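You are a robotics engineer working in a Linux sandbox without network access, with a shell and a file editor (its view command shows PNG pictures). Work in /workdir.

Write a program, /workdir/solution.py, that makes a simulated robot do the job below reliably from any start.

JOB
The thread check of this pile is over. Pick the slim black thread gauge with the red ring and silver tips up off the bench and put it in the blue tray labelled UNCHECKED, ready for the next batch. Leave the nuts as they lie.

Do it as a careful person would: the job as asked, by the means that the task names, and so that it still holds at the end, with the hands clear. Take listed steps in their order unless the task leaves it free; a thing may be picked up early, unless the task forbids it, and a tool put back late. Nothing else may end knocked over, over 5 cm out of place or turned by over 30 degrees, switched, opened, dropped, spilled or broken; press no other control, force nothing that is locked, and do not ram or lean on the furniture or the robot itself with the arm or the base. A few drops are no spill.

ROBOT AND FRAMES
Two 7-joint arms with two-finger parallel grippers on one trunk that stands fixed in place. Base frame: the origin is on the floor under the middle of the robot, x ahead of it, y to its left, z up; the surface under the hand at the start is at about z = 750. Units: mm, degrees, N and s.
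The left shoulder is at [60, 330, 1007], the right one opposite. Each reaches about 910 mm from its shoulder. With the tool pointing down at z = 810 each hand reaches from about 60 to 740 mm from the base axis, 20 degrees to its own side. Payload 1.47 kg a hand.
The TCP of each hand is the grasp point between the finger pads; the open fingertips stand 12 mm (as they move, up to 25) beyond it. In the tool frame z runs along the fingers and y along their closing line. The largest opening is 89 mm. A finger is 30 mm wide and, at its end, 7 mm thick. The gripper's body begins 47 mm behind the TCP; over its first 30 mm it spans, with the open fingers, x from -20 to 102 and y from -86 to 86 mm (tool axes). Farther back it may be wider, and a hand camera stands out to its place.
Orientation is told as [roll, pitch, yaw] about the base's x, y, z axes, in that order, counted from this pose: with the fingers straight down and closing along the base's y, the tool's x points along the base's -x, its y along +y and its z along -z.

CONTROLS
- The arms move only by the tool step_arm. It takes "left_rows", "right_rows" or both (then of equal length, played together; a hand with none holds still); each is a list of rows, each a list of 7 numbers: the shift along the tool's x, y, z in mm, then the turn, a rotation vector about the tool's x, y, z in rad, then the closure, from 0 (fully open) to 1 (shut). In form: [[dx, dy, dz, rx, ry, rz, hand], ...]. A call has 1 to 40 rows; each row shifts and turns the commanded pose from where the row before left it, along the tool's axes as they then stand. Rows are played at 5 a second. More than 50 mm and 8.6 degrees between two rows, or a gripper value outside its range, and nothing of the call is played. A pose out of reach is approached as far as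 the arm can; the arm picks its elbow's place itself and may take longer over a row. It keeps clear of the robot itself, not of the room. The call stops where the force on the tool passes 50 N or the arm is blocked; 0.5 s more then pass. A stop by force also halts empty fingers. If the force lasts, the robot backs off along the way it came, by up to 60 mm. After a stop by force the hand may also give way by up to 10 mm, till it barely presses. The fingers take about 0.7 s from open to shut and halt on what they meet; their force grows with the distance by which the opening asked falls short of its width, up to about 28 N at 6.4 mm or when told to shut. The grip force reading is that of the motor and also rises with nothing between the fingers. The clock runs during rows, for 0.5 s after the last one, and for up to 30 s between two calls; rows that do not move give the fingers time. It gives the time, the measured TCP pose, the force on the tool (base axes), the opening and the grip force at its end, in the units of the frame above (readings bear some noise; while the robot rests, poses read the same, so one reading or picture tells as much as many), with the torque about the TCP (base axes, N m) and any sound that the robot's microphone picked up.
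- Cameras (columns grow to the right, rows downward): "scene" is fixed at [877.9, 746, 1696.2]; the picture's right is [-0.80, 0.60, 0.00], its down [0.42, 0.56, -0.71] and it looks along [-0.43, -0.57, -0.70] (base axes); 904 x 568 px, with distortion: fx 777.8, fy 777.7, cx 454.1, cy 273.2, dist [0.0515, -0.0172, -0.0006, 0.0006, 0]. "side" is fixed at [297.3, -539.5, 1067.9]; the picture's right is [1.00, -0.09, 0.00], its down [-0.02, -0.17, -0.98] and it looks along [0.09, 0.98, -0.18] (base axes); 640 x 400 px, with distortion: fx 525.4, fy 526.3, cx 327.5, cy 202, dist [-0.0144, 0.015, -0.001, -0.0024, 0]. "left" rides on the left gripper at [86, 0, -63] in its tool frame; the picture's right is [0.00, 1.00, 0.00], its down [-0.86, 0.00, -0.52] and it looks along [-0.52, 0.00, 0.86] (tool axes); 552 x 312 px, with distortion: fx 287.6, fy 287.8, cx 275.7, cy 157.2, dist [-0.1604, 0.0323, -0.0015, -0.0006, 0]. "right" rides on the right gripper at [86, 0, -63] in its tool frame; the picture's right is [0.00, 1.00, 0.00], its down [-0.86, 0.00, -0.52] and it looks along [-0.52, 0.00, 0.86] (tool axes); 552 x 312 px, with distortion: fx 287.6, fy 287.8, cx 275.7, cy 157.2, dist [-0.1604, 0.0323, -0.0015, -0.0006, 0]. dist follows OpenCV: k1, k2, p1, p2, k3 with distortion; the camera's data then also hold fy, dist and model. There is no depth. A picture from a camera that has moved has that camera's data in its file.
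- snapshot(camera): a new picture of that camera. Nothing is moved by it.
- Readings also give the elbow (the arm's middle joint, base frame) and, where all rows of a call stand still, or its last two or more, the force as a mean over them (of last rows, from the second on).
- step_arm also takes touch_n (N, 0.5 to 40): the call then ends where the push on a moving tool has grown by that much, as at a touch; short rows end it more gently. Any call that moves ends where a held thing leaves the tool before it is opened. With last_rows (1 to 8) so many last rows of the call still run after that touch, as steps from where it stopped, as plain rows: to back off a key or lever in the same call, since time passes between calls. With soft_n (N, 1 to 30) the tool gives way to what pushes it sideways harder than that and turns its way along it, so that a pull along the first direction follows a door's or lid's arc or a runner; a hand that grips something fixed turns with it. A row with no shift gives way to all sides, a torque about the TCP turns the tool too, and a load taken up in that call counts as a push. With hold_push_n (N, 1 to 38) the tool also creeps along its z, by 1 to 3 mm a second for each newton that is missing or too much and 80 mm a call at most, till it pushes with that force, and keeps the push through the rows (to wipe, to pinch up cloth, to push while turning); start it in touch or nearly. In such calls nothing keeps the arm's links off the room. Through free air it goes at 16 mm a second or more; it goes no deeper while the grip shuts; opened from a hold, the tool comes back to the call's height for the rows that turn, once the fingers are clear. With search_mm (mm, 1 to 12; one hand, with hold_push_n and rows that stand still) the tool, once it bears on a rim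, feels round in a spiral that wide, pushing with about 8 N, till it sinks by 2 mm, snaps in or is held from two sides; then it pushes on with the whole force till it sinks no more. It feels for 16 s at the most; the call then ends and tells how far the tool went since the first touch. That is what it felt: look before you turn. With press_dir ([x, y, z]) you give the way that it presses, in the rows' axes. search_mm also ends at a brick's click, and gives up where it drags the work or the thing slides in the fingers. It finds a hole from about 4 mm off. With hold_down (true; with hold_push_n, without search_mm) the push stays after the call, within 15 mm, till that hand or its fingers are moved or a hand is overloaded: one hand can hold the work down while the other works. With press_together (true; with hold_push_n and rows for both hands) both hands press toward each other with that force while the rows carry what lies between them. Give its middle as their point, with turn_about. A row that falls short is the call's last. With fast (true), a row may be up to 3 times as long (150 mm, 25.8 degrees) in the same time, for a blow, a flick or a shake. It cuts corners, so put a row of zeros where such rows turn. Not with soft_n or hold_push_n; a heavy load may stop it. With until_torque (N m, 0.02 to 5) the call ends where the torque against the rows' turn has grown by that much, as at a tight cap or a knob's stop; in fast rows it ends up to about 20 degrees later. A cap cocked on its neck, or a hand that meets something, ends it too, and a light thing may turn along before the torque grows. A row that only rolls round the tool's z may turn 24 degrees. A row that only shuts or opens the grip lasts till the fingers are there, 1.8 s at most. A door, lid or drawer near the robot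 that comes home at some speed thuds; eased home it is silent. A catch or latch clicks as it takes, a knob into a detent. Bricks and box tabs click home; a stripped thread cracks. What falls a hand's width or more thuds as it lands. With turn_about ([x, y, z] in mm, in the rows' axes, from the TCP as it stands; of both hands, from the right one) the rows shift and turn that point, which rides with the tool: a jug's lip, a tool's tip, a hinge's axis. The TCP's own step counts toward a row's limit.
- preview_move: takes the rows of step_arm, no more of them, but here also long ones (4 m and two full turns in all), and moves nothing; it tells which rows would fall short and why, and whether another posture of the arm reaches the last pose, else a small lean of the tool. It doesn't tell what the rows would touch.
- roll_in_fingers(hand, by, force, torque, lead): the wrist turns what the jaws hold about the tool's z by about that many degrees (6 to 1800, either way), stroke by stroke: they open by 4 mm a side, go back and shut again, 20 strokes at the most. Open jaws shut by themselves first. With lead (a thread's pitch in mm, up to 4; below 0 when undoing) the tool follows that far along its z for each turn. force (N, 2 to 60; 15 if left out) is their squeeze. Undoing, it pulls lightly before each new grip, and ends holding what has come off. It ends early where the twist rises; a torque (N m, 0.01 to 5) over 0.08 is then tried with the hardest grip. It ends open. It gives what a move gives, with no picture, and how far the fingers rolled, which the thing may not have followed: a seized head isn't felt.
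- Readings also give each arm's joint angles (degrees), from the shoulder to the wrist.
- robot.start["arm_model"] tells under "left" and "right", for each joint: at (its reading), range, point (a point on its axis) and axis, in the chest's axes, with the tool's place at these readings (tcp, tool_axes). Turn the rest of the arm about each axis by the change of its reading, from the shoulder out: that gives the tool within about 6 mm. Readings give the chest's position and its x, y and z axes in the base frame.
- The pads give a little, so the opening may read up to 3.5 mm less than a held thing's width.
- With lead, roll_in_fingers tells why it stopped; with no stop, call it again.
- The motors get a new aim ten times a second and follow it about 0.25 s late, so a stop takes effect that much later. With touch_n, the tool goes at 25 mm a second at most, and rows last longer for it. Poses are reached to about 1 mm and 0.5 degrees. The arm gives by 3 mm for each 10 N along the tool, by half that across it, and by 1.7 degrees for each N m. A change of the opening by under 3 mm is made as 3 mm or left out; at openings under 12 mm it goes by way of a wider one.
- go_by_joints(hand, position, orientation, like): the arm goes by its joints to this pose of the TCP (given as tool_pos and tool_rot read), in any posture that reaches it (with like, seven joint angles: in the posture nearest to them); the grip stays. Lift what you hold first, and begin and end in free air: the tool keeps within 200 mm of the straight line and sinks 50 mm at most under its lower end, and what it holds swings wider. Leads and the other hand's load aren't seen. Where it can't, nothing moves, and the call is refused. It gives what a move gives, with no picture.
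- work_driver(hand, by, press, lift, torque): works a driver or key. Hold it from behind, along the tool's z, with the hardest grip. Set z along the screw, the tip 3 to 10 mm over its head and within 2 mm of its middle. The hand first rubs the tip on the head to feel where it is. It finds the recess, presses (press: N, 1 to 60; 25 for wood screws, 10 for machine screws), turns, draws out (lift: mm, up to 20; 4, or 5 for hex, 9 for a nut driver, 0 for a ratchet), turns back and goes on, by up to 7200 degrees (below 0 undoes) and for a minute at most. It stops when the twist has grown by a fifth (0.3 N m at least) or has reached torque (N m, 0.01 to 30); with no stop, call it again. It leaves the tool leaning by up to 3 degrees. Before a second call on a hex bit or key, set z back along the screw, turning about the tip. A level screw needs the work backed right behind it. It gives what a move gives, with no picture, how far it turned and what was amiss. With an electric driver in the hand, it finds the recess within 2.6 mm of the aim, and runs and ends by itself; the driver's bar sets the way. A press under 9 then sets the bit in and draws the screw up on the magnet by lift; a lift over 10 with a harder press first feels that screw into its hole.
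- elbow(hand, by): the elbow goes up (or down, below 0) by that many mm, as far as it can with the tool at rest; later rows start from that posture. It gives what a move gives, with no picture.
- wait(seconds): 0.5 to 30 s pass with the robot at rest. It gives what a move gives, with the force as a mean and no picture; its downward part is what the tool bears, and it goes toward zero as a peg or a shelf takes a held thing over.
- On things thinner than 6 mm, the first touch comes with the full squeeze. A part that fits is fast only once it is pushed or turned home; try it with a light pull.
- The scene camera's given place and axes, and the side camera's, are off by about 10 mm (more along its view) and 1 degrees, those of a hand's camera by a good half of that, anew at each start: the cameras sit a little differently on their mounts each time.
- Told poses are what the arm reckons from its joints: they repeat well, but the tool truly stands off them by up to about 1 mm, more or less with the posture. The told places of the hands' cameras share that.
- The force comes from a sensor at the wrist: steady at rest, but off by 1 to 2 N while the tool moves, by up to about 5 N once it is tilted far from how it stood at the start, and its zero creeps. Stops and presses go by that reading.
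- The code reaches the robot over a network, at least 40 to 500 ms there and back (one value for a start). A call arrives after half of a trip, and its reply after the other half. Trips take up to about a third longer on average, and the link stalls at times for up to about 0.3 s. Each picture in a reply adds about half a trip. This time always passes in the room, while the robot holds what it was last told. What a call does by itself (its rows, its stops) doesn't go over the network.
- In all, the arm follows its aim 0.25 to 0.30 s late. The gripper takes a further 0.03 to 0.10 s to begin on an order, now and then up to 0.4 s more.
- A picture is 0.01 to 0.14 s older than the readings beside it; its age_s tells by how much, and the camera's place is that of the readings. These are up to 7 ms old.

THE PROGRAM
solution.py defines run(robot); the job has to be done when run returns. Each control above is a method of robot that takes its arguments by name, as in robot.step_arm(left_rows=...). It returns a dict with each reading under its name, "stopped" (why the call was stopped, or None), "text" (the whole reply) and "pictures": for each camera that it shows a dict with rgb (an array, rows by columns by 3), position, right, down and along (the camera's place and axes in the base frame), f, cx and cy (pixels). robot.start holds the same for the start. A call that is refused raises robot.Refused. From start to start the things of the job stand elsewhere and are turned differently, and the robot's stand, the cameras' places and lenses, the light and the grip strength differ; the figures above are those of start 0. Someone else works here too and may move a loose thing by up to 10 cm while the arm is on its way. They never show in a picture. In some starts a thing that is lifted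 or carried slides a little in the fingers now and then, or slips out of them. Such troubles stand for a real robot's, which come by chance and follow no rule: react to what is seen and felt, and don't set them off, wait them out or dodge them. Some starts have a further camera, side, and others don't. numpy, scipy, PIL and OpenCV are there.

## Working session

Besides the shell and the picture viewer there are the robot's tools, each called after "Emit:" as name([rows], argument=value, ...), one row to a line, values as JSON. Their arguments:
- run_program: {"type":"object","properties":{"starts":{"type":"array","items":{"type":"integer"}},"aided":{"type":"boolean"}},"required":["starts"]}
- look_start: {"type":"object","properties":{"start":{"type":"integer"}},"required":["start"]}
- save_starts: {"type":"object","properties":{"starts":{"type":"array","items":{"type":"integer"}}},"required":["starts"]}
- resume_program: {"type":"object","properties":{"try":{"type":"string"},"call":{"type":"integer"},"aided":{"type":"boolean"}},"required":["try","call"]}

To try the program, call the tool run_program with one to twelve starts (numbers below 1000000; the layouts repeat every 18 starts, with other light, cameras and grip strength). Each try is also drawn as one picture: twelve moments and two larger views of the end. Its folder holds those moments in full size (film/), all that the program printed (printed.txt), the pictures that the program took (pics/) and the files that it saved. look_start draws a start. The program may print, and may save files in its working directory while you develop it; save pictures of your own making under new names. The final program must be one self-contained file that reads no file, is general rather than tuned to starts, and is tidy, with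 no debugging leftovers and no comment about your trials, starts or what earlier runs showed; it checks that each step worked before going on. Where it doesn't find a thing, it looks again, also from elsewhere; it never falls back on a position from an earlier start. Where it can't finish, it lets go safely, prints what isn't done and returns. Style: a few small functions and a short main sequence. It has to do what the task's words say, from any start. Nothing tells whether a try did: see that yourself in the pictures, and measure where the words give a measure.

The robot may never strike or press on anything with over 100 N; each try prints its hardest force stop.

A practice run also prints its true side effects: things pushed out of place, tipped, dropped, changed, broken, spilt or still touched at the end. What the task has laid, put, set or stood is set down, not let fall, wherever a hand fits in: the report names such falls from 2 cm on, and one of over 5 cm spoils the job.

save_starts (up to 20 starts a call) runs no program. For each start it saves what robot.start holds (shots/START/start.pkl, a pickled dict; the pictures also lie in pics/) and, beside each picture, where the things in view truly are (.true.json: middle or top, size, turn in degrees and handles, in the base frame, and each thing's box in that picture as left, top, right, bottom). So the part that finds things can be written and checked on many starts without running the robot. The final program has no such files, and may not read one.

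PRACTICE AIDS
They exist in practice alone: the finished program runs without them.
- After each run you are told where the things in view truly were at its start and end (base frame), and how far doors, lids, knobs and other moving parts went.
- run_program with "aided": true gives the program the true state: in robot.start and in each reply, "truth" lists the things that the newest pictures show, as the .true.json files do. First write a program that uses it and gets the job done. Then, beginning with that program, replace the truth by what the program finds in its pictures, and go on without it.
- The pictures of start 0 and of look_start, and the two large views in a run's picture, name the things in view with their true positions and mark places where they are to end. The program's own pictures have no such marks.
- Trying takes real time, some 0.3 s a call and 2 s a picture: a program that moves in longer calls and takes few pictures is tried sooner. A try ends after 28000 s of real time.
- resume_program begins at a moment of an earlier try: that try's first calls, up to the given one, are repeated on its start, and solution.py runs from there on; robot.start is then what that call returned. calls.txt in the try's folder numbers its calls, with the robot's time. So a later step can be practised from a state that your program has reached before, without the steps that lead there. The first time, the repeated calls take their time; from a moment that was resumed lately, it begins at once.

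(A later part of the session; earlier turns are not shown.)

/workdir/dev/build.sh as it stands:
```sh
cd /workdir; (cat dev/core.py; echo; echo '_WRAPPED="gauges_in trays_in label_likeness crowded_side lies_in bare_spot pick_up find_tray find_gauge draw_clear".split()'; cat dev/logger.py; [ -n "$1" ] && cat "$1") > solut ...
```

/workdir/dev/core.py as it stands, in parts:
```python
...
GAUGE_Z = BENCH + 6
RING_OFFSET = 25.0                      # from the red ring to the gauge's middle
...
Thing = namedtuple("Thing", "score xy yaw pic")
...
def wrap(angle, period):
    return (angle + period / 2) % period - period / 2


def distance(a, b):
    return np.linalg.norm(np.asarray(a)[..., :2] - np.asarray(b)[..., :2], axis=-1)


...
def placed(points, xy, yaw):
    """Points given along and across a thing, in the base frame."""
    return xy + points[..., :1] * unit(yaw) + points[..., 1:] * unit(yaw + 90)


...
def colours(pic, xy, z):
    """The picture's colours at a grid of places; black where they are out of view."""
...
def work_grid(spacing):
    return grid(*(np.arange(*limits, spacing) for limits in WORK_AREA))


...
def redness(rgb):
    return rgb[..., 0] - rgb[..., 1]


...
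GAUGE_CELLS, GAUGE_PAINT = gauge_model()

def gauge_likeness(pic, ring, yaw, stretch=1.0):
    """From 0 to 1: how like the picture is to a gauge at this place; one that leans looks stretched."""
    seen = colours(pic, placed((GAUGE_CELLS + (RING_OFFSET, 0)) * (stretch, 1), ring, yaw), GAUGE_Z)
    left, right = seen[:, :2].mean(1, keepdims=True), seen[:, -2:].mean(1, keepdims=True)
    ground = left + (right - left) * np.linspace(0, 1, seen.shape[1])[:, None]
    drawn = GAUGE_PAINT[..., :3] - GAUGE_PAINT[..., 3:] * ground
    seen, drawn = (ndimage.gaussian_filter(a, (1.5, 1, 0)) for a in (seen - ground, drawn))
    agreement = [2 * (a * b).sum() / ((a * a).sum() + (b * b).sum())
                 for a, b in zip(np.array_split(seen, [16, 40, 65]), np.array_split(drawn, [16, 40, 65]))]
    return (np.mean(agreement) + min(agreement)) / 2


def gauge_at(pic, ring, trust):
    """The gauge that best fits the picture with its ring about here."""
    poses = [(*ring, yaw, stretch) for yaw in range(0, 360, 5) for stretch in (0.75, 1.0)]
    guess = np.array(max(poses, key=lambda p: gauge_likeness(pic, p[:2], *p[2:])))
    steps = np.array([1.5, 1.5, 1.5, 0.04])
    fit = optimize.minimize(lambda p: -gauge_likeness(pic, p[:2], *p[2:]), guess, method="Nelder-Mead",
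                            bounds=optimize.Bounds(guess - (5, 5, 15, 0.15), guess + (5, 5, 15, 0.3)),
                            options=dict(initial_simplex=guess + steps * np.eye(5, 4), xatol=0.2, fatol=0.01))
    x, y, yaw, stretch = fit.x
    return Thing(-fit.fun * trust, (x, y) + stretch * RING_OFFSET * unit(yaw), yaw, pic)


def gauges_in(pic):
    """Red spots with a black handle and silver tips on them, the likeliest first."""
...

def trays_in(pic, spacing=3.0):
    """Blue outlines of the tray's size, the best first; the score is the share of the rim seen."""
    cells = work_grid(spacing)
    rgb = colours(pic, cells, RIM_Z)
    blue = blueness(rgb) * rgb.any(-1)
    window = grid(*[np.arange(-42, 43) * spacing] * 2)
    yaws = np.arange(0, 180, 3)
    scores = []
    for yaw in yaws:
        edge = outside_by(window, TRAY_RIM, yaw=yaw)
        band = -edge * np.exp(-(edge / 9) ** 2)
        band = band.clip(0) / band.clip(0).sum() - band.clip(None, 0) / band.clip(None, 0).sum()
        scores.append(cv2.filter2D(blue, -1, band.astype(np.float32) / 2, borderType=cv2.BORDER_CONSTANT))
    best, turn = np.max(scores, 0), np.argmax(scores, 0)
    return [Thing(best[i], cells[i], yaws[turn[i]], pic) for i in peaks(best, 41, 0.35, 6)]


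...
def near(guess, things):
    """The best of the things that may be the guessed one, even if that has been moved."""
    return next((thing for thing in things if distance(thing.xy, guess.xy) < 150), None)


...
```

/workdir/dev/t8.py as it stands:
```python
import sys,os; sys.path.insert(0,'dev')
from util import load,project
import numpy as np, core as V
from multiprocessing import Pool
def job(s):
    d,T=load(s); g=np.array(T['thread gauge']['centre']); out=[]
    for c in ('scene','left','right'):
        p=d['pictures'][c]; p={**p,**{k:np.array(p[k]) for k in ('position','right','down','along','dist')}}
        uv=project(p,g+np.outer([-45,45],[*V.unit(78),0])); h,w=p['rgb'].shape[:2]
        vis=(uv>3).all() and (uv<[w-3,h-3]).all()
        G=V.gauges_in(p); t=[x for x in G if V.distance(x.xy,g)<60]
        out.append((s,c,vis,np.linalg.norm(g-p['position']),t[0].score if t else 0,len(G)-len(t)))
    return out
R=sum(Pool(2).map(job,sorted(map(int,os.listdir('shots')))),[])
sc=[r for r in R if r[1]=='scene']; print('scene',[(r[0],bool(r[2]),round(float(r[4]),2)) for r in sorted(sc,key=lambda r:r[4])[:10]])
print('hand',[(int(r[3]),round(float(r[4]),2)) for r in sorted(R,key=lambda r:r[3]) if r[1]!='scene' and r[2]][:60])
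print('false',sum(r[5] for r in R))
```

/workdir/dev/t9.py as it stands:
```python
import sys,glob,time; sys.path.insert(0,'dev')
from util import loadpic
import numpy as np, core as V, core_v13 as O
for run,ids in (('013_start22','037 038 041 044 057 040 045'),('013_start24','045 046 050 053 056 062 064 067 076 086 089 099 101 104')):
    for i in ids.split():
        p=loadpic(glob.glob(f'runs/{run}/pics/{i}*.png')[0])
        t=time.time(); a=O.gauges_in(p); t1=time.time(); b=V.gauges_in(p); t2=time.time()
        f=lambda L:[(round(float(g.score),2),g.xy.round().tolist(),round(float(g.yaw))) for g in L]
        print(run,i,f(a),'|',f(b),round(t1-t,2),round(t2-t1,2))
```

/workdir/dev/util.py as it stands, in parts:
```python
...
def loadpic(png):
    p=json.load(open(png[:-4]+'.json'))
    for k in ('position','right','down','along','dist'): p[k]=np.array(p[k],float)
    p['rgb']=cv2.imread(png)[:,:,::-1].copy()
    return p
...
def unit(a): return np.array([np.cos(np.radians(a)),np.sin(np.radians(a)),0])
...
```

```bash
cd /workdir && echo "import core_v13 as V" > dev/old_hook.py && python dev/t7.py gauge dev/old_hook.py; cat > dev/t11.py <<'E'
import sys,glob; sys.path.insert(0,'dev')
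from util import loadpic
import numpy as np, core as V, core_v13 as O, cv2
from multiprocessing import Pool
P={'base':lambda a:a,'dark':lambda a:a*.7,'bright':lambda a:a*1.35,'warm':lambda a:a*[1.12,1,.86],'green':lambda a:a*[.93,1.08,.93],'noise':lambda a:a+np.random.default_rng(0).normal(0,7,a.shape)}
def pert(p,k): return dict(p,rgb=P[k](p['rgb'].astype(np.float32)).clip(0,255).astype(np.uint8))
def job(f):
    p=loadpic(f); out=[]
    if p['position'][2]>1000: return out
    fw=p['along'][:2]/np.linalg.norm(p['along'][:2]); tcp=p['position'][:2]+86*fw
    b=[t for t in O.gauges_in(p) if V.distance(t.xy,tcp)<25]
    if not b: return out
    for k in P:
        t=V.near(b[0],V.gauges_in(pert(p,k)))
        d=(t.xy-b[0].xy) if t else np.zeros(2)
        out.append((k,f[5:],round(float(b[0].score),2),round(float(t.score),2) if t else 0,round(float(d@V.unit(b[0].yaw)),1),round(float(d@V.unit(b[0].yaw+90)),1),round(float(V.wrap(t.yaw-b[0].yaw,360))) if t else 0))
    return out
fs=[f for f in sorted(glob.glob('runs/00[679]_*/pics/*.png')) if 'scene' not in f and 'side' not in f and '000_' not in f]
R=sum(Pool(2).map(job,fs),[])
for r in R:
    if abs(r[4])>3 or abs(r[5])>1.5 or abs(r[6])>3: print(r)
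B=np.array([r[4:] for r in R if r[0]=='base']); print(B.mean(0),B.std(0))
E
python dev/t11.py
```

```text
base 102 [0.52 0.56 0.61 0.67 0.8 ] err [0. 0. 0.] 006_start21/pics/076_right.png
dark 102 [0.   0.41 0.49 0.51 0.7 ] err [0.5 1.4 1.9] 007_start12023/pics/022_left.png
bright 102 [0.   0.01 0.42 0.45 0.66] err [0.4 1.8 6.3] 006_start28/pics/045_right.png
warm 102 [0.55 0.57 0.61 0.67 0.8 ] err [0.2 0.8 1.2] 006_start21/pics/076_right.png
cool 102 [0.   0.01 0.46 0.54 0.77] err [0.2 0.8 1.2] 006_start21/pics/076_right.png
green 102 [0.   0.49 0.57 0.66 0.8 ] err [0.1 0.4 1.1] 006_start21/pics/078_right.png
blur 102 [0.54 0.58 0.63 0.68 0.81] err [0.2 0.5 1. ] 006_start21/pics/076_right.png
noise 102 [0.52 0.55 0.6  0.68 0.8 ] err [0.1 0.7 1.3] 006_start21/pics/076_right.png
('bright', '006_start18/pics/013_left.png', 0.68, 0.49, -6.7, 5.5, 19)
('bright', '006_start18/pics/016_left.png', 0.67, 0.34, -6.4, 0.3, -3)
('bright', '006_start21/pics/053_right.png', 0.63, 0.4, -5.9, 6.2, 16)
('noise', '006_start21/pics/076_right.png', 0.52, 0.68, 0.8, 1.0, -4)
('bright', '006_start28/pics/045_right.png', 0.75, 0.63, -3.6, -0.2, 0)
('bright', '007_start8017/pics/019_right.png', 0.71, 0.54, -29.6, -14.7, -104)
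('warm', '007_start8017/pics/021_right.png', 0.74, 0.62, -7.8, -6.0, -15)
('noise', '007_start8017/pics/021_right.png', 0.74, 0.63, -8.6, -6.1, -15)
('base', '009_start363/pics/045_right.png', 0.65, 0.57, -9.4, -5.6, -16)
('warm', '009_start363/pics/045_right.png', 0.65, 0.56, -9.2, -5.4, -16)
('noise', '009_start363/pics/045_right.png', 0.65, 0.58, -9.5, -5.7, -16)
[-0.05588235 -0.05392157 -0.14705882] [1.05649936 0.593539   1.62936929]
```

```bash
cd /workdir && python - <<'E'
s=open('dev/core.py').read()
old=s[s.index('def gauge_likeness'):s.index('    left, right = seen')]
s=s.replace(old,'''def gauge_likeness(pic, ring, yaw, length):
    """From 0 to 1: how like the picture is to a gauge of this relative length drawn over the background."""
    seen = colours(pic, placed((GAUGE_CELLS + (RING_OFFSET, 0)) * (length, 1), ring, yaw), GAUGE_Z)
''')
old=s[s.index('def gauge_at'):s.index('def trays_in')]
new='''def gauge_at(pic, ring, length, trust):
    """The gauge that best fits the picture with its ring about here."""
    guess = np.array([*ring, max(range(0, 360, 5), key=lambda yaw: gauge_likeness(pic, ring, yaw, length))])
    fit = optimize.minimize(lambda p: -gauge_likeness(pic, p[:2], p[2], length), guess, method="Nelder-Mead",
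                            bounds=optimize.Bounds(guess - (5, 5, 15), guess + (5, 5, 15)),
                            options=dict(initial_simplex=guess + 1.5 * np.eye(4, 3), xatol=0.2, fatol=0.01))
    return Thing(-fit.fun * trust, fit.x[:2] + length * RING_OFFSET * unit(fit.x[2]), fit.x[2], pic)


def gauges_in(pic):
    """Red spots with a black handle and silver tips, the likeliest first; a gauge that leans looks shorter."""
    cells = work_grid(1.5)
    red = ndimage.gaussian_filter(redness(colours(pic, cells, GAUGE_Z)).clip(-5), 1.2)
    spots = red - ndimage.grey_opening(red, 9)
    found = [gauge_at(pic, cells[i], length, trust * min(spots[i] / 28, 1))
             for i in peaks(spots, 13, 10, 15) for length, trust in ((1.0, 1.0), (0.8, 0.85), (0.65, 0.8))]
    return sorted((g for g in found if g.score > 0.33), key=lambda g: -g.score)


'''
open('dev/core.py','w').write(s.replace(old,new))
E
python dev/t11.py; python dev/t9.py | cut -c1-200; python dev/t8.py | cut -c1-400
```

```text
('bright', '006_start18/pics/013_left.png', 0.68, 0.57, 3.5, 0.3, 0)
('bright', '007_start11022/pics/041_left.png', 0.82, 0.56, -3.3, -0.3, 0)
('bright', '009_start375/pics/067_right.png', 0.82, 0.54, -3.6, 0.3, 0)
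[-0.00196078  0.00686275  0.00980392] [0.01386484 0.05287759 0.09852819]
013_start22 037 [(0.45, [417.0, 23.0], 132)] | [(0.54, [430.0, 16.0], 119), (0.45, [417.0, 23.0], 132), (0.39, [431.0, 27.0], 103)] 0.1 0.18
013_start22 038 [(0.47, [417.0, 24.0], 132)] | [(0.55, [429.0, 16.0], 118), (0.47, [417.0, 24.0], 132), (0.39, [431.0, 27.0], 104)] 0.09 0.18
013_start22 041 [] | [(0.55, [431.0, 14.0], 118), (0.36, [431.0, 21.0], 113)] 0.08 0.18
013_start22 044 [] | [(0.59, [429.0, 10.0], 101), (0.54, [429.0, 10.0], 100), (0.37, [429.0, 18.0], 97)] 0.08 0.16
013_start22 057 [] | [(0.63, [434.0, 12.0], 122), (0.51, [434.0, 12.0], 123), (0.37, [433.0, 17.0], 119)] 0.09 0.18
013_start22 040 [] | [] 0.09 0.19
013_start22 045 [] | [] 0.09 0.17
013_start24 045 [(0.61, [551.0, -16.0], 159)] | [(0.61, [551.0, -16.0], 159), (0.44, [561.0, -21.0], 164)] 0.08 0.17
013_start24 046 [(0.59, [552.0, -16.0], 160)] | [(0.59, [552.0, -16.0], 160), (0.45, [561.0, -20.0], 163)] 0.08 0.17
013_start24 050 [(0.72, [550.0, -15.0], 159)] | [(0.72, [550.0, -15.0], 159), (0.46, [561.0, -10.0], 145), (0.43, [564.0, -11.0], 142)] 0.09 0.18
013_start24 053 [(0.42, [547.0, -9.0], 159)] | [(0.42, [547.0, -9.0], 159), (0.33, [563.0, -8.0], 142)] 0.08 0.17
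013_start24 056 [] | [(0.38, [547.0, -10.0], 159)] 0.08 0.17
013_start24 062 [(0.64, [547.0, -10.0], 159)] | [(0.64, [547.0, -10.0], 159), (0.34, [554.0, -21.0], 175)] 0.08 0.18
013_start24 064 [(0.41, [548.0, -10.0], 159)] | [(0.41, [548.0, -10.0], 159)] 0.08 0.16
013_start24 067 [] | [(0.39, [546.0, -10.0], 159)] 0.08 0.16
013_start24 076 [(0.43, [548.0, -9.0], 159)] | [(0.43, [548.0, -9.0], 159)] 0.08 0.17
013_start24 086 [(0.41, [548.0, -9.0], 159)] | [(0.41, [548.0, -9.0], 159)] 0.07 0.16
013_start24 089 [(0.41, [547.0, -9.0], 159)] | [(0.41, [547.0, -9.0], 159), (0.34, [558.0, -6.0], 146)] 0.08 0.17
013_start24 099 [] | [] 0.03 0.03
013_start24 101 [] | [] 0.04 0.03
013_start24 104 [] | [] 0.03 0.03
scene [(4, True, 0.54), (100050, True, 0.56), (100049, True, 0.56), (6, True, 0.56), (37, True, 0.57), (13, True, 0.59), (25, True, 0.59), (100046, True, 0.59), (31, True, 0.59), (100051, True, 0.6)]
hand [(383, 0.63), (392, 0.81), (402, 0.62), (417, 0.63), (421, 0.57), (423, 0.57), (424, 0.59), (434, 0.57), (438, 0.54), (439, 0.53), (442, 0.58), (445, 0.67), (452, 0.57), (458, 0.58), (461, 0.55), (461, 0.6), (462, 0.72), (464, 0.6), (467, 0.52), (468, 0.69), (474, 0.67), (474, 0.6), (476, 0.63), (479, 0.68), (481, 0.61), (481, 0.77), (482, 0.63), (482, 0.67), (482, 0.57), (483, 0.53), (485, 0
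false 2
```

```bash
cd /workdir && cat > dev/t10.py <<'E'
import sys,glob; sys.path.insert(0,'dev')
from util import loadpic
import numpy as np, core as V
from multiprocessing import Pool
def job(f):
    G=V.gauges_in(loadpic(f))
    return f,[(round(float(g.score),2),g.xy.round().tolist()) for i,g in enumerate(G) if all(V.distance(g.xy,h.xy)>50 for h in G[:i])]
fs=[f for f in sorted(glob.glob('runs/0*/pics/*.png')+glob.glob('shots/*/pics/*.png')) if 'side' not in f]
R=Pool(2).map(job,fs); print(len(fs))
for f,g in R:
    if len(g)>1: print(f,g)
E
python dev/t10.py
```

```text
1560
runs/011_start5/pics/072_right.png [(0.52, [626.0, -48.0]), (0.34, [627.0, -100.0])]
runs/011_start5/pics/091_right.png [(0.54, [624.0, -48.0]), (0.34, [627.0, -102.0])]
runs/011_start5/pics/129_right.png [(0.54, [624.0, -48.0]), (0.34, [627.0, -100.0])]
runs/011_start5/pics/165_right.png [(0.56, [625.0, -49.0]), (0.34, [628.0, -102.0])]
shots/100055/pics/000_scene.png [(0.72, [664.0, 131.0]), (0.37, [906.0, -158.0])]
```

```bash
cd /workdir && cp dev/core.py solution.py && python - <<'E'
import ast,re
s=open('solution.py').read(); t=ast.parse(s)
names=set()
for n in ast.walk(t):
    if isinstance(n,(ast.FunctionDef,ast.ClassDef)): names.add(n.name)
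    if isinstance(n,ast.Name) and isinstance(n.ctx,ast.Store): names.add(n.id)
    if isinstance(n,ast.alias): names.add((n.asname or n.name))
print([n for n in names if len(re.findall(r'\b'+re.escape(n)+r'\b',s))<2])
print(max(map(len,s.split('\n'))), 'open(' in s, 'truth' in s)
E
md5sum solution.py; python -c "print([ (s,s%18) for s in range(540,558)])"
```

```text
['__init__', 'run']
118 False False
01ce5350fad7ff8d0da23d23b09dc963  solution.py
[(540, 0), (541, 1), (542, 2), (543, 3), (544, 4), (545, 5), (546, 6), (547, 7), (548, 8), (549, 9), (550, 10), (551, 11), (552, 12), (553, 13), (554, 14), (555, 15), (556, 16), (557, 17)]
```

Emit:
run_program(starts=[540,721,902,1083,1264,1445,1626,1807,1988,2169,2350,2531])

```text
start 540: the program ran to its end; ended at 48 s after 33 calls; force stops 0; side effects: none; picture: runs/015_start540/film.png
truly, at the start (base frame, mm): thread gauge middle [576.0, 173.0, 754.0], turned 168.0 degrees; unchecked nuts tray middle [377.0, 136.0, 772.0], turned -7.0 degrees; coupling nut middle [512.0, 405.0, 755.0], turned -25.0 degrees; coupling nut middle [538.0, 432.0, 755.0], turned 44.0 degrees; coupling nut middle [533.0, 411.0, 755.0], turned 3.0 degrees; coupling nut middle [540.0, 384.0, 764.0], turned 137.0 degrees; coupling nut middle [543.0, 499.0, 754.0], turned 157.0 degrees; coupling nut middle [524.0, 394.0, 754.0], turned -163.0 degrees; coupling nut middle [516.0, 378.0, 754.0], turned 5.0 degrees; coupling nut middle [521.0, 357.0, 763.0], turned -34.0 degrees; coupling nut middle [557.0, 448.0, 754.0], turned -40.0 degrees; coupling nut middle [536.0, 537.0, 754.0], turned -136.0 degrees; coupling nut middle [553.0, 417.0, 754.0], turned -148.0 degrees; coupling nut middle [504.0, 357.0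, 754.0], turned 29.0 degrees; coupling nut middle [547.0, 399.0, 754.0], turned 24.0 degrees; coupling nut middle [538.0, 385.0, 754.0], turned 7.0 degrees
truly, at the end (base frame, mm): thread gauge middle [379.0, 135.0, 758.0], turned 84.0 degrees; unchecked nuts tray middle [377.0, 136.0, 772.0], turned -7.0 degrees; coupling nut middle [478.0, 265.0, 754.0], turned 75.0 degrees; coupling nut middle [462.0, 284.0, 754.0], turned 38.0 degrees; coupling nut middle [498.0, 258.0, 755.0], turned 110.0 degrees; coupling nut middle [496.0, 276.0, 754.0], turned 82.0 degrees; coupling nut middle [501.0, 336.0, 754.0], turned 174.0 degrees; coupling nut middle [541.0, 312.0, 754.0], turned 30.0 degrees; coupling nut middle [516.0, 335.0, 754.0], turned 33.0 degrees; coupling nut middle [530.0, 326.0, 755.0], turned 145.0 degrees; coupling nut middle [504.0, 357.0, 754.0], turned 29.0 degrees; coupling nut middle [547.0, 329.0, 754.0], turned -171.0 degrees; coupling nut middle [521.0, 357.0, 763.0], turned -34.0 degrees; coupling nut middle [517.0, 355.0, 755.0], turned 34.0 degrees; coupling nut middle [559.0, 322.0, 755.0], turned 10.0 degrees; yellow rubber band middle [572.0, -43.0, 751.0]
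The gauge lies in the UNCHECKED tray.

start 721: the program ran to its end; ended at 48 s after 34 calls; force stops 0; side effects: none; picture: runs/015_start721/film.png
truly, at the start (base frame, mm): thread gauge middle [576.0, 123.0, 754.0], turned 168.0 degrees; unchecked nuts tray middle [392.0, -70.0, 772.0], turned -111.0 degrees; yellow rubber band middle [572.0, -93.0, 751.0]; black cord middle [599.0, -179.0, 751.0]; clear bag of steel balls middle [681.0, -184.0, 762.0]; coupling nut middle [462.0, 234.0, 754.0], turned 38.0 degrees; coupling nut middle [478.0, 215.0, 754.0], turned 75.0 degrees; coupling nut middle [498.0, 208.0, 755.0], turned 110.0 degrees; coupling nut middle [496.0, 226.0, 754.0], turned 82.0 degrees; coupling nut middle [501.0, 286.0, 754.0], turned 174.0 degrees; mobile phone middle [645.0, -350.0, 754.0], turned -80.0 degrees; coupling nut middle [516.0, 285.0, 754.0], turned 33.0 degrees; coupling nut middle [530.0, 276.0, 755.0], turned 145.0 degrees; coupling nut middle [521.0, 307.0, 763.0], turned -34.0 degrees; coupling nut middle [541.0, 262.0, 754.0], turned 30.0 degrees; coupling nut middle [504.0, 307.0, 754.0], turned 29.0 degrees
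truly, at the end (base frame, mm): thread gauge middle [392.0, -71.0, 758.0], turned 159.0 degrees; unchecked nuts tray middle [392.0, -70.0, 772.0], turned -111.0 degrees; yellow rubber band middle [572.0, -93.0, 751.0]; black cord middle [599.0, -179.0, 751.0]; coupling nut middle [498.0, 208.0, 755.0], turned 110.0 degrees; coupling nut middle [478.0, 215.0, 754.0], turned 75.0 degrees; clear bag of steel balls middle [681.0, -184.0, 762.0]; coupling nut middle [462.0, 234.0, 754.0], turned 38.0 degrees; coupling nut middle [496.0, 226.0, 754.0], turned 82.0 degrees; reject tray middle [640.0, -720.0, 772.0], turned -90.0 degrees; coupling nut middle [541.0, 262.0, 754.0], turned 30.0 degrees; coupling nut middle [530.0, 276.0, 755.0], turned 145.0 degrees; coupling nut middle [501.0, 286.0, 754.0], turned 174.0 degrees; coupling nut middle [516.0, 285.0, 754.0], turned 33.0 degrees; coupling nut middle [581.0, 257.0, 755.0], turned 128.0 degrees; coupling nut middle [559.0, 272.0, 755.0], turned 10.0 degrees
The gauge lies in the UNCHECKED tray.

start 902: the program ran to its end; ended at 51 s after 33 calls; force stops 0; side effects: none; picture: runs/015_start902/film.png
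truly, at the start (base frame, mm): thread gauge middle [626.0, 123.0, 754.0], turned 168.0 degrees; unchecked nuts tray middle [454.0, 73.0, 772.0], turned 115.0 degrees; yellow rubber band middle [622.0, -93.0, 751.0]; black cord middle [649.0, -179.0, 751.0]; coupling nut middle [512.0, 234.0, 754.0], turned 38.0 degrees; coupling nut middle [528.0, 215.0, 754.0], turned 75.0 degrees; clear bag of steel balls middle [731.0, -185.0, 762.0]; coupling nut middle [548.0, 208.0, 755.0], turned 110.0 degrees; coupling nut middle [546.0, 226.0, 754.0], turned 82.0 degrees; coupling nut middle [551.0, 286.0, 754.0], turned 174.0 degrees; coupling nut middle [554.0, 307.0, 754.0], turned 29.0 degrees; coupling nut middle [566.0, 285.0, 754.0], turned 33.0 degrees; coupling nut middle [572.0, 307.0, 763.0], turned -35.0 degrees; coupling nut middle [567.0, 305.0, 755.0], turned 34.0 degrees; coupling nut middle [580.0, 276.0, 755.0], turned 145.0 degrees; coupling nut middle [591.0, 262.0, 754.0], turned 30.0 degrees
truly, at the end (base frame, mm): thread gauge middle [453.0, 74.0, 758.0], turned -156.0 degrees; unchecked nuts tray middle [454.0, 73.0, 772.0], turned 115.0 degrees; coupling nut middle [528.0, 215.0, 754.0], turned 75.0 degrees; coupling nut middle [548.0, 208.0, 755.0], turned 110.0 degrees; coupling nut middle [512.0, 234.0, 754.0], turned 38.0 degrees; coupling nut middle [546.0, 226.0, 754.0], turned 82.0 degrees; coupling nut middle [551.0, 286.0, 754.0], turned 174.0 degrees; coupling nut middle [591.0, 262.0, 754.0], turned 30.0 degrees; coupling nut middle [580.0, 276.0, 755.0], turned 145.0 degrees; coupling nut middle [566.0, 285.0, 754.0], turned 33.0 degrees; coupling nut middle [597.0, 279.0, 754.0], turned -171.0 degrees; coupling nut middle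 [609.0, 271.0, 755.0], turned 10.0 degrees; coupling nut middle [554.0, 307.0, 754.0], turned 29.0 degrees; yellow rubber band middle [622.0, -93.0, 751.0]; coupling nut middle [572.0, 307.0, 763.0], turned -35.0 degrees; coupling nut middle [631.0, 256.0, 755.0], turned 128.0 degrees
The gauge lies in the UNCHECKED tray.

start 1083: the program ran to its end; ended at 96 s after 56 calls; force stops 0; side effects: none; picture: runs/015_start1083/film.png
truly, at the start (base frame, mm): thread gauge middle [676.0, 173.0, 754.0], turned 168.0 degrees; unchecked nuts tray middle [576.0, -180.0, 772.0], turned 89.0 degrees; coupling nut middle [562.0, 284.0, 754.0], turned 38.0 degrees; coupling nut middle [578.0, 265.0, 754.0], turned 75.0 degrees; coupling nut middle [598.0, 258.0, 755.0], turned 110.0 degrees; coupling nut middle [596.0, 276.0, 754.0], turned 82.0 degrees; coupling nut middle [601.0, 336.0, 754.0], turned 174.0 degrees; coupling nut middle [616.0, 335.0, 754.0], turned 33.0 degrees; coupling nut middle [604.0, 357.0, 754.0], turned 29.0 degrees; coupling nut middle [630.0, 326.0, 755.0], turned 145.0 degrees; coupling nut middle [622.0, 357.0, 763.0], turned -35.0 degrees; coupling nut middle [641.0, 312.0, 754.0], turned 30.0 degrees; coupling nut middle [617.0, 355.0, 755.0], turned 34.0 degrees; coupling nut middle [647.0, 329.0, 754.0], turned -171.0 degrees; coupling nut middle [636.0, 349.0, 754.0], turned -135.0 degrees; coupling nut middle [616.0, 378.0, 754.0], turned 5.0 degrees
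truly, at the end (base frame, mm): thread gauge middle [577.0, -179.0, 758.0], turned -180.0 degrees; unchecked nuts tray middle [576.0, -180.0, 772.0], turned 89.0 degrees; black cord middle [699.0, -129.0, 751.0]; yellow rubber band middle [672.0, -43.0, 751.0]; clear bag of steel balls middle [781.0, -135.0, 762.0]; mobile phone middle [745.0, -300.0, 754.0], turned -80.0 degrees; small carton front flap middle [910.0, -191.0, 871.0], turned to -0.0 degrees (shut 0.0, open 170.0); tall clear plastic bag middle [930.0, -186.0, 900.0]; coupling nut middle [614.0, 676.0, 754.0], turned 170.0 degrees; small brown carton middle [930.0, -190.0, 811.0], turned -90.0 degrees; coupling nut middle [636.0, 537.0, 754.0], turned -136.0 degrees; coupling nut middle [640.0, 665.0, 754.0], turned -141.0 degrees; small carton back flap middle [950.0, -191.0, 871.0], turned to -0.0 degrees (shut 0.0, open 170.0); coupling nut middle [643.0, 499.0, 754.0], turned 157.0 degrees; coupling nut middle [662.0, 564.0, 754.0], turned 135.0 degrees; coupling nut middle [658.0, 536.0, 754.0], turned 162.0 degrees
truly, parts that move: small carton front flap turns from 0 (shut) to 170 (open) degrees: -0 at the start, -0 to -0 on the way, -0 at the end; small carton back flap turns from 0 (shut) to 170 (open) degrees: -0 at the start, -0 to -0 on the way, -0 at the end
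The gauge lies in the UNCHECKED tray.

start 1264: the program ran to its end; ended at 55 s after 34 calls; force stops 0; side effects: none; picture: runs/015_start1264/film.png
truly, at the start (base frame, mm): thread gauge middle [626.0, 123.0, 754.0], turned 168.0 degrees; unchecked nuts tray middle [465.0, -78.0, 772.0], turned -156.0 degrees; coupling nut middle [512.0, 234.0, 754.0], turned 38.0 degrees; coupling nut middle [528.0, 215.0, 754.0], turned 75.0 degrees; coupling nut middle [548.0, 208.0, 755.0], turned 110.0 degrees; coupling nut middle [546.0, 226.0, 754.0], turned 82.0 degrees; coupling nut middle [551.0, 286.0, 754.0], turned 174.0 degrees; yellow rubber band middle [622.0, -93.0, 751.0]; coupling nut middle [566.0, 285.0, 754.0], turned 33.0 degrees; coupling nut middle [554.0, 307.0, 754.0], turned 29.0 degrees; coupling nut middle [572.0, 307.0, 763.0], turned -35.0 degrees; coupling nut middle [580.0, 276.0, 755.0], turned 145.0 degrees; black cord middle [649.0, -179.0, 751.0]; coupling nut middle [567.0, 305.0, 755.0], turned 34.0 degrees; coupling nut middle [591.0, 262.0, 754.0], turned 30.0 degrees; coupling nut middle [586.0, 299.0, 754.0], turned -135.0 degrees
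truly, at the end (base frame, mm): thread gauge middle [467.0, -77.0, 758.0], turned 114.0 degrees; unchecked nuts tray middle [465.0, -78.0, 772.0], turned -156.0 degrees; yellow rubber band middle [622.0, -93.0, 751.0]; black cord middle [649.0, -179.0, 751.0]; clear bag of steel balls middle [731.0, -185.0, 762.0]; coupling nut middle [548.0, 208.0, 755.0], turned 110.0 degrees; coupling nut middle [528.0, 215.0, 754.0], turned 75.0 degrees; coupling nut middle [546.0, 226.0, 754.0], turned 82.0 degrees; coupling nut middle [512.0, 234.0, 754.0], turned 38.0 degrees; coupling nut middle [591.0, 262.0, 754.0], turned 30.0 degrees; mobile phone middle [695.0, -350.0, 754.0], turned -80.0 degrees; coupling nut middle [580.0, 276.0, 755.0], turned 145.0 degrees; coupling nut middle [631.0, 256.0, 755.0], turned 128.0 degrees; coupling nut middle [551.0, 286.0, 754.0], turned 174.0 degrees; coupling nut middle [566.0, 285.0, 754.0], turned 33.0 degrees; coupling nut middle [609.0, 271.0, 755.0], turned 10.0 degrees
The gauge lies in the UNCHECKED tray.

start 1445: the program ran to its end; ended at 52 s after 34 calls; force stops 0; side effects: none; picture: runs/015_start1445/film.png
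truly, at the start (base frame, mm): thread gauge middle [676.0, 123.0, 754.0], turned 168.0 degrees; unchecked nuts tray middle [560.0, -62.0, 772.0], turned -79.0 degrees; coupling nut middle [562.0, 234.0, 754.0], turned 38.0 degrees; coupling nut middle [578.0, 215.0, 754.0], turned 75.0 degrees; coupling nut middle [596.0, 226.0, 754.0], turned 82.0 degrees; coupling nut middle [598.0, 208.0, 755.0], turned 110.0 degrees; coupling nut middle [601.0, 286.0, 754.0], turned 174.0 degrees; coupling nut middle [604.0, 307.0, 754.0], turned 29.0 degrees; coupling nut middle [622.0, 307.0, 763.0], turned -35.0 degrees; coupling nut middle [616.0, 285.0, 754.0], turned 33.0 degrees; coupling nut middle [617.0, 305.0, 755.0], turned 34.0 degrees; coupling nut middle [630.0, 276.0, 755.0], turned 145.0 degrees; coupling nut middle [616.0, 328.0, 754.0], turned 5.0 degrees; coupling nut middle [641.0, 262.0, 754.0], turned 30.0 degrees; coupling nut middle [612.0, 354.0, 755.0], turned -25.0 degrees; coupling nut middle [636.0, 299.0, 754.0], turned -135.0 degrees
truly, at the end (base frame, mm): thread gauge middle [561.0, -63.0, 758.0], turned -167.0 degrees; unchecked nuts tray middle [560.0, -62.0, 772.0], turned -79.0 degrees; yellow rubber band middle [672.0, -93.0, 751.0]; black cord middle [699.0, -179.0, 751.0]; clear bag of steel balls middle [781.0, -185.0, 762.0]; coupling nut middle [598.0, 208.0, 755.0], turned 110.0 degrees; coupling nut middle [578.0, 215.0, 754.0], turned 75.0 degrees; coupling nut middle [596.0, 226.0, 754.0], turned 82.0 degrees; coupling nut middle [562.0, 234.0, 754.0], turned 38.0 degrees; parts basket middle [878.0, 67.0, 793.0], turned -93.0 degrees; coupling nut middle [641.0, 262.0, 754.0], turned 30.0 degrees; mobile phone middle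 [745.0, -350.0, 754.0], turned -80.0 degrees; coupling nut middle [681.0, 256.0, 755.0], turned 128.0 degrees; coupling nut middle [630.0, 276.0, 755.0], turned 145.0 degrees; coupling nut middle [659.0, 271.0, 755.0], turned 10.0 degrees; coupling nut middle [601.0, 286.0, 754.0], turned 174.0 degrees
truly, parts that move: small carton front flap turns from 0 (shut) to 170 (open) degrees: -0 at the start, -0 to -0 on the way, -0 at the end
The gauge lies in the UNCHECKED tray.

start 1626: the program ran to its end; ended at 51 s after 38 calls; force stops 0; side effects: none; picture: runs/015_start1626/film.png
truly, at the start (base frame, mm): thread gauge middle [676.0, 123.0, 754.0], turned 168.0 degrees; unchecked nuts tray middle [522.0, -69.0, 772.0], turned -21.0 degrees; coupling nut middle [562.0, 234.0, 754.0], turned 38.0 degrees; coupling nut middle [578.0, 215.0, 754.0], turned 75.0 degrees; coupling nut middle [596.0, 226.0, 754.0], turned 82.0 degrees; coupling nut middle [598.0, 208.0, 755.0], turned 110.0 degrees; coupling nut middle [601.0, 286.0, 754.0], turned 174.0 degrees; coupling nut middle [604.0, 307.0, 754.0], turned 29.0 degrees; coupling nut middle [616.0, 285.0, 754.0], turned 33.0 degrees; coupling nut middle [622.0, 307.0, 763.0], turned -35.0 degrees; coupling nut middle [617.0, 305.0, 755.0], turned 34.0 degrees; coupling nut middle [630.0, 276.0, 755.0], turned 145.0 degrees; coupling nut middle [641.0, 262.0, 754.0], turned 30.0 degrees; coupling nut middle [616.0, 328.0, 754.0], turned 5.0 degrees; coupling nut middle [636.0, 299.0, 754.0], turned -135.0 degrees; coupling nut middle [630.0, 321.0, 755.0], turned -158.0 degrees
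truly, at the end (base frame, mm): thread gauge middle [523.0, -70.0, 758.0], turned -111.0 degrees; unchecked nuts tray middle [522.0, -69.0, 772.0], turned -21.0 degrees; yellow rubber band middle [672.0, -93.0, 751.0]; black cord middle [699.0, -179.0, 751.0]; clear bag of steel balls middle [781.0, -185.0, 762.0]; coupling nut middle [598.0, 208.0, 755.0], turned 110.0 degrees; coupling nut middle [578.0, 215.0, 754.0], turned 75.0 degrees; coupling nut middle [596.0, 226.0, 754.0], turned 82.0 degrees; coupling nut middle [562.0, 234.0, 754.0], turned 38.0 degrees; coupling nut middle [641.0, 262.0, 754.0], turned 30.0 degrees; mobile phone middle [745.0, -350.0, 754.0], turned -80.0 degrees; coupling nut middle [630.0, 276.0, 755.0], turned 145.0 degrees; coupling nut middle [681.0, 256.0, 755.0], turned 128.0 degrees; coupling nut middle [601.0, 286.0, 754.0], turned 174.0 degrees; parts basket middle [878.0, 67.0, 793.0], turned -93.0 degrees; coupling nut middle [616.0, 285.0, 754.0], turned 33.0 degrees
The gauge lies in the UNCHECKED tray.

start 1807: the program ran to its end; ended at 62 s after 43 calls; force stops 0; side effects: none; picture: runs/015_start1807/film.png
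truly, at the start (base frame, mm): thread gauge middle [576.0, 73.0, 754.0], turned 168.0 degrees; unchecked nuts tray middle [433.0, -205.0, 772.0], turned -104.0 degrees; coupling nut middle [478.0, 165.0, 754.0], turned 75.0 degrees; coupling nut middle [498.0, 158.0, 755.0], turned 110.0 degrees; coupling nut middle [462.0, 184.0, 754.0], turned 38.0 degrees; coupling nut middle [496.0, 176.0, 754.0], turned 82.0 degrees; coupling nut middle [501.0, 236.0, 754.0], turned 174.0 degrees; coupling nut middle [541.0, 212.0, 754.0], turned 30.0 degrees; coupling nut middle [516.0, 235.0, 754.0], turned 33.0 degrees; coupling nut middle [530.0, 226.0, 755.0], turned 145.0 degrees; coupling nut middle [522.0, 257.0, 763.0], turned -35.0 degrees; coupling nut middle [547.0, 229.0, 754.0], turned -171.0 degrees; coupling nut middle [557.0, 241.0, 763.0], turned 34.0 degrees; coupling nut middle [504.0, 257.0, 754.0], turned 29.0 degrees; coupling nut middle [559.0, 221.0, 755.0], turned 10.0 degrees; coupling nut middle [517.0, 255.0, 755.0], turned 34.0 degrees
truly, at the end (base frame, mm): thread gauge middle [431.0, -202.0, 758.0], turned 165.0 degrees; unchecked nuts tray middle [433.0, -205.0, 772.0], turned -104.0 degrees; yellow rubber band middle [572.0, -143.0, 751.0]; black cord middle [599.0, -229.0, 751.0]; coupling nut middle [514.0, 576.0, 754.0], turned 170.0 degrees; clear bag of steel balls middle [681.0, -235.0, 762.0]; coupling nut middle [540.0, 565.0, 754.0], turned -141.0 degrees; mobile phone middle [645.0, -400.0, 754.0], turned -80.0 degrees; coupling nut middle [536.0, 437.0, 754.0], turned -136.0 degrees; coupling nut middle [561.0, 464.0, 754.0], turned 135.0 degrees; coupling nut middle [578.0, 468.0, 754.0], turned 171.0 degrees; coupling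 nut middle [558.0, 436.0, 754.0], turned 162.0 degrees; coupling nut middle [543.0, 399.0, 754.0], turned 157.0 degrees; coupling nut middle [576.0, 376.0, 755.0], turned -44.0 degrees; coupling nut middle [599.0, 397.0, 755.0], turned -106.0 degrees; coupling nut middle [498.0, 158.0, 755.0], turned 110.0 degrees
truly, parts that move: small carton front flap turns from 0 (shut) to 170 (open) degrees: -0 at the start, -0 to -0 on the way, -0 at the end
The gauge lies in the UNCHECKED tray.

start 1988: the program ran to its end; ended at 94 s after 56 calls; force stops 0; side effects: none; picture: runs/015_start1988/film.png
truly, at the start (base frame, mm): thread gauge middle [626.0, 123.0, 754.0], turned 168.0 degrees; unchecked nuts tray middle [449.0, -291.0, 772.0], turned -18.0 degrees; coupling nut middle [528.0, 215.0, 754.0], turned 75.0 degrees; coupling nut middle [512.0, 234.0, 754.0], turned 38.0 degrees; coupling nut middle [548.0, 208.0, 755.0], turned 110.0 degrees; coupling nut middle [546.0, 226.0, 754.0], turned 82.0 degrees; black cord middle [649.0, -179.0, 751.0]; yellow rubber band middle [622.0, -93.0, 751.0]; coupling nut middle [551.0, 286.0, 754.0], turned 174.0 degrees; coupling nut middle [566.0, 285.0, 754.0], turned 33.0 degrees; coupling nut middle [591.0, 262.0, 754.0], turned 30.0 degrees; coupling nut middle [580.0, 276.0, 755.0], turned 145.0 degrees; coupling nut middle [554.0, 307.0, 754.0], turned 29.0 degrees; coupling nut middle [572.0, 307.0, 763.0], turned -35.0 degrees; coupling nut middle [567.0, 305.0, 755.0], turned 34.0 degrees
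truly, at the end (base frame, mm): thread gauge middle [451.0, -295.0, 758.0], turned 72.0 degrees; unchecked nuts tray middle [449.0, -291.0, 772.0], turned -18.0 degrees; black cord middle [649.0, -179.0, 751.0]; mobile phone middle [695.0, -350.0, 754.0], turned -80.0 degrees; yellow rubber band middle [622.0, -93.0, 751.0]; coupling nut middle [564.0, 626.0, 754.0], turned 170.0 degrees; coupling nut middle [590.0, 615.0, 754.0], turned -141.0 degrees; clear bag of steel balls middle [731.0, -185.0, 762.0]; coupling nut middle [586.0, 487.0, 754.0], turned -136.0 degrees; coupling nut middle [612.0, 514.0, 754.0], turned 135.0 degrees; coupling nut middle [608.0, 486.0, 754.0], turned 162.0 degrees; coupling nut middle [628.0, 518.0, 754.0], turned 171.0 degrees; coupling nut middle [593.0, 449.0, 754.0], turned 157.0 degrees; coupling nut middle [588.0, 382.0, 755.0], turned 44.0 degrees; coupling nut middle [626.0, 426.0, 755.0], turned -44.0 degrees; coupling nut middle [607.0, 398.0, 754.0], turned -40.0 degrees
truly, parts that move: small carton front flap turns from 0 (shut) to 170 (open) degrees: -0 at the start, -0 to -0 on the way, -0 at the end
The gauge lies in the UNCHECKED tray.

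start 2169: the program ran to its end; ended at 56 s after 36 calls; force stops 0; side effects: none; picture: runs/015_start2169/film.png
truly, at the start (base frame, mm): thread gauge middle [626.0, 123.0, 754.0], turned 168.0 degrees; unchecked nuts tray middle [426.0, -155.0, 772.0], turned 88.0 degrees; coupling nut middle [512.0, 234.0, 754.0], turned 38.0 degrees; coupling nut middle [528.0, 215.0, 754.0], turned 75.0 degrees; coupling nut middle [548.0, 208.0, 755.0], turned 110.0 degrees; coupling nut middle [546.0, 226.0, 754.0], turned 82.0 degrees; coupling nut middle [551.0, 286.0, 754.0], turned 174.0 degrees; coupling nut middle [566.0, 285.0, 754.0], turned 33.0 degrees; coupling nut middle [554.0, 307.0, 754.0], turned 29.0 degrees; coupling nut middle [571.0, 307.0, 763.0], turned -34.0 degrees; coupling nut middle [580.0, 276.0, 755.0], turned 145.0 degrees; coupling nut middle [567.0, 305.0, 755.0], turned 34.0 degrees; coupling nut middle [591.0, 262.0, 754.0], turned 30.0 degrees; coupling nut middle [586.0, 299.0, 754.0], turned -135.0 degrees; coupling nut middle [566.0, 328.0, 754.0], turned 5.0 degrees; coupling nut middle [597.0, 279.0, 754.0], turned -171.0 degrees
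truly, at the end (base frame, mm): thread gauge middle [422.0, -155.0, 758.0], turned -180.0 degrees; unchecked nuts tray middle [426.0, -155.0, 772.0], turned 88.0 degrees; yellow rubber band middle [622.0, -93.0, 751.0]; black cord middle [649.0, -179.0, 751.0]; coupling nut middle [564.0, 626.0, 754.0], turned 170.0 degrees; coupling nut middle [590.0, 616.0, 754.0], turned -141.0 degrees; clear bag of steel balls middle [731.0, -184.0, 762.0]; coupling nut middle [586.0, 487.0, 754.0], turned -136.0 degrees; coupling nut middle [611.0, 514.0, 754.0], turned 135.0 degrees; coupling nut middle [608.0, 487.0, 754.0], turned 162.0 degrees; coupling nut middle [628.0, 518.0, 754.0], turned 171.0 degrees; coupling nut middle [593.0, 449.0, 754.0], turned 157.0 degrees; mobile phone middle [695.0, -350.0, 754.0], turned -80.0 degrees; coupling nut middle [588.0, 382.0, 755.0], turned 44.0 degrees; coupling nut middle [626.0, 426.0, 755.0], turned -44.0 degrees; coupling nut middle [607.0, 398.0, 754.0], turned -40.0 degrees
truly, parts that move: small carton front flap turns from 0 (shut) to 170 (open) degrees: -0 at the start, -0 to -0 on the way, -0 at the end
The gauge lies in the UNCHECKED tray.

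start 2350: the program ran to its end; ended at 56 s after 36 calls; force stops 0; side effects: none; picture: runs/015_start2350/film.png
truly, at the start (base frame, mm): thread gauge middle [626.0, 123.0, 754.0], turned 168.0 degrees; unchecked nuts tray middle [443.0, -192.0, 772.0], turned 62.0 degrees; coupling nut middle [512.0, 234.0, 754.0], turned 38.0 degrees; coupling nut middle [528.0, 215.0, 754.0], turned 75.0 degrees; coupling nut middle [546.0, 226.0, 754.0], turned 82.0 degrees; coupling nut middle [548.0, 208.0, 755.0], turned 110.0 degrees; coupling nut middle [551.0, 286.0, 754.0], turned 174.0 degrees; coupling nut middle [566.0, 285.0, 754.0], turned 33.0 degrees; coupling nut middle [571.0, 307.0, 763.0], turned -34.0 degrees; coupling nut middle [554.0, 307.0, 754.0], turned 29.0 degrees; coupling nut middle [580.0, 276.0, 755.0], turned 145.0 degrees; coupling nut middle [591.0, 262.0, 754.0], turned 30.0 degrees; coupling nut middle [567.0, 305.0, 755.0], turned 34.0 degrees; coupling nut middle [607.0, 291.0, 763.0], turned 34.0 degrees; coupling nut middle [597.0, 279.0, 754.0], turned -171.0 degrees; coupling nut middle [586.0, 299.0, 754.0], turned -135.0 degrees
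truly, at the end (base frame, mm): thread gauge middle [442.0, -191.0, 758.0], turned 153.0 degrees; unchecked nuts tray middle [443.0, -192.0, 772.0], turned 62.0 degrees; yellow rubber band middle [622.0, -93.0, 751.0]; black cord middle [649.0, -179.0, 751.0]; clear bag of steel balls middle [731.0, -184.0, 762.0]; mobile phone middle [695.0, -350.0, 754.0], turned -80.0 degrees; coupling nut middle [586.0, 487.0, 754.0], turned -136.0 degrees; coupling nut middle [593.0, 449.0, 754.0], turned 157.0 degrees; coupling nut middle [588.0, 382.0, 755.0], turned 44.0 degrees; coupling nut middle [607.0, 398.0, 754.0], turned -40.0 degrees; coupling nut middle [562.0, 355.0, 755.0], turned -25.0 degrees; coupling nut middle [583.0, 361.0, 755.0], turned 3.0 degrees; coupling nut middle [614.0, 391.0, 755.0], turned -40.0 degrees; coupling nut middle [626.0, 402.0, 755.0], turned 49.0 degrees; small carton front flap middle [860.0, -240.0, 871.0], turned to -0.0 degrees (shut 0.0, open 170.0); coupling nut middle [574.0, 344.0, 754.0], turned -163.0 degrees
truly, parts that move: small carton front flap turns from 0 (shut) to 170 (open) degrees: -0 at the start, -0 to -0 on the way, -0 at the end
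The gauge lies in the UNCHECKED tray.

start 2531: the program ran to its end; ended at 94 s after 56 calls; force stops 0; side effects: none; picture: runs/015_start2531/film.png
truly, at the start (base frame, mm): thread gauge middle [676.0, 123.0, 754.0], turned 168.0 degrees; unchecked nuts tray middle [479.0, -257.0, 772.0], turned -91.0 degrees; coupling nut middle [562.0, 234.0, 754.0], turned 38.0 degrees; coupling nut middle [578.0, 215.0, 754.0], turned 75.0 degrees; coupling nut middle [598.0, 208.0, 755.0], turned 110.0 degrees; coupling nut middle [596.0, 226.0, 754.0], turned 82.0 degrees; coupling nut middle [601.0, 286.0, 754.0], turned 174.0 degrees
truly, at the end (base frame, mm): thread gauge middle [480.0, -252.0, 758.0], turned -180.0 degrees; unchecked nuts tray middle [479.0, -257.0, 772.0], turned -91.0 degrees; black cord middle [699.0, -179.0, 751.0]; yellow rubber band middle [672.0, -93.0, 751.0]; mobile phone middle [745.0, -350.0, 754.0], turned -80.0 degrees; clear bag of steel balls middle [781.0, -185.0, 762.0]; coupling nut middle [640.0, 615.0, 754.0], turned -141.0 degrees; coupling nut middle [636.0, 487.0, 754.0], turned -136.0 degrees; small carton front flap middle [910.0, -241.0, 871.0], turned to -0.0 degrees (shut 0.0, open 170.0); tall clear plastic bag middle [930.0, -236.0, 900.0]
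truly, parts that move: small carton front flap turns from 0 (shut) to 170 (open) degrees: -0 at the start, -0 to -0 on the way, -0 at the end
The gauge lies in the UNCHECKED tray.
```

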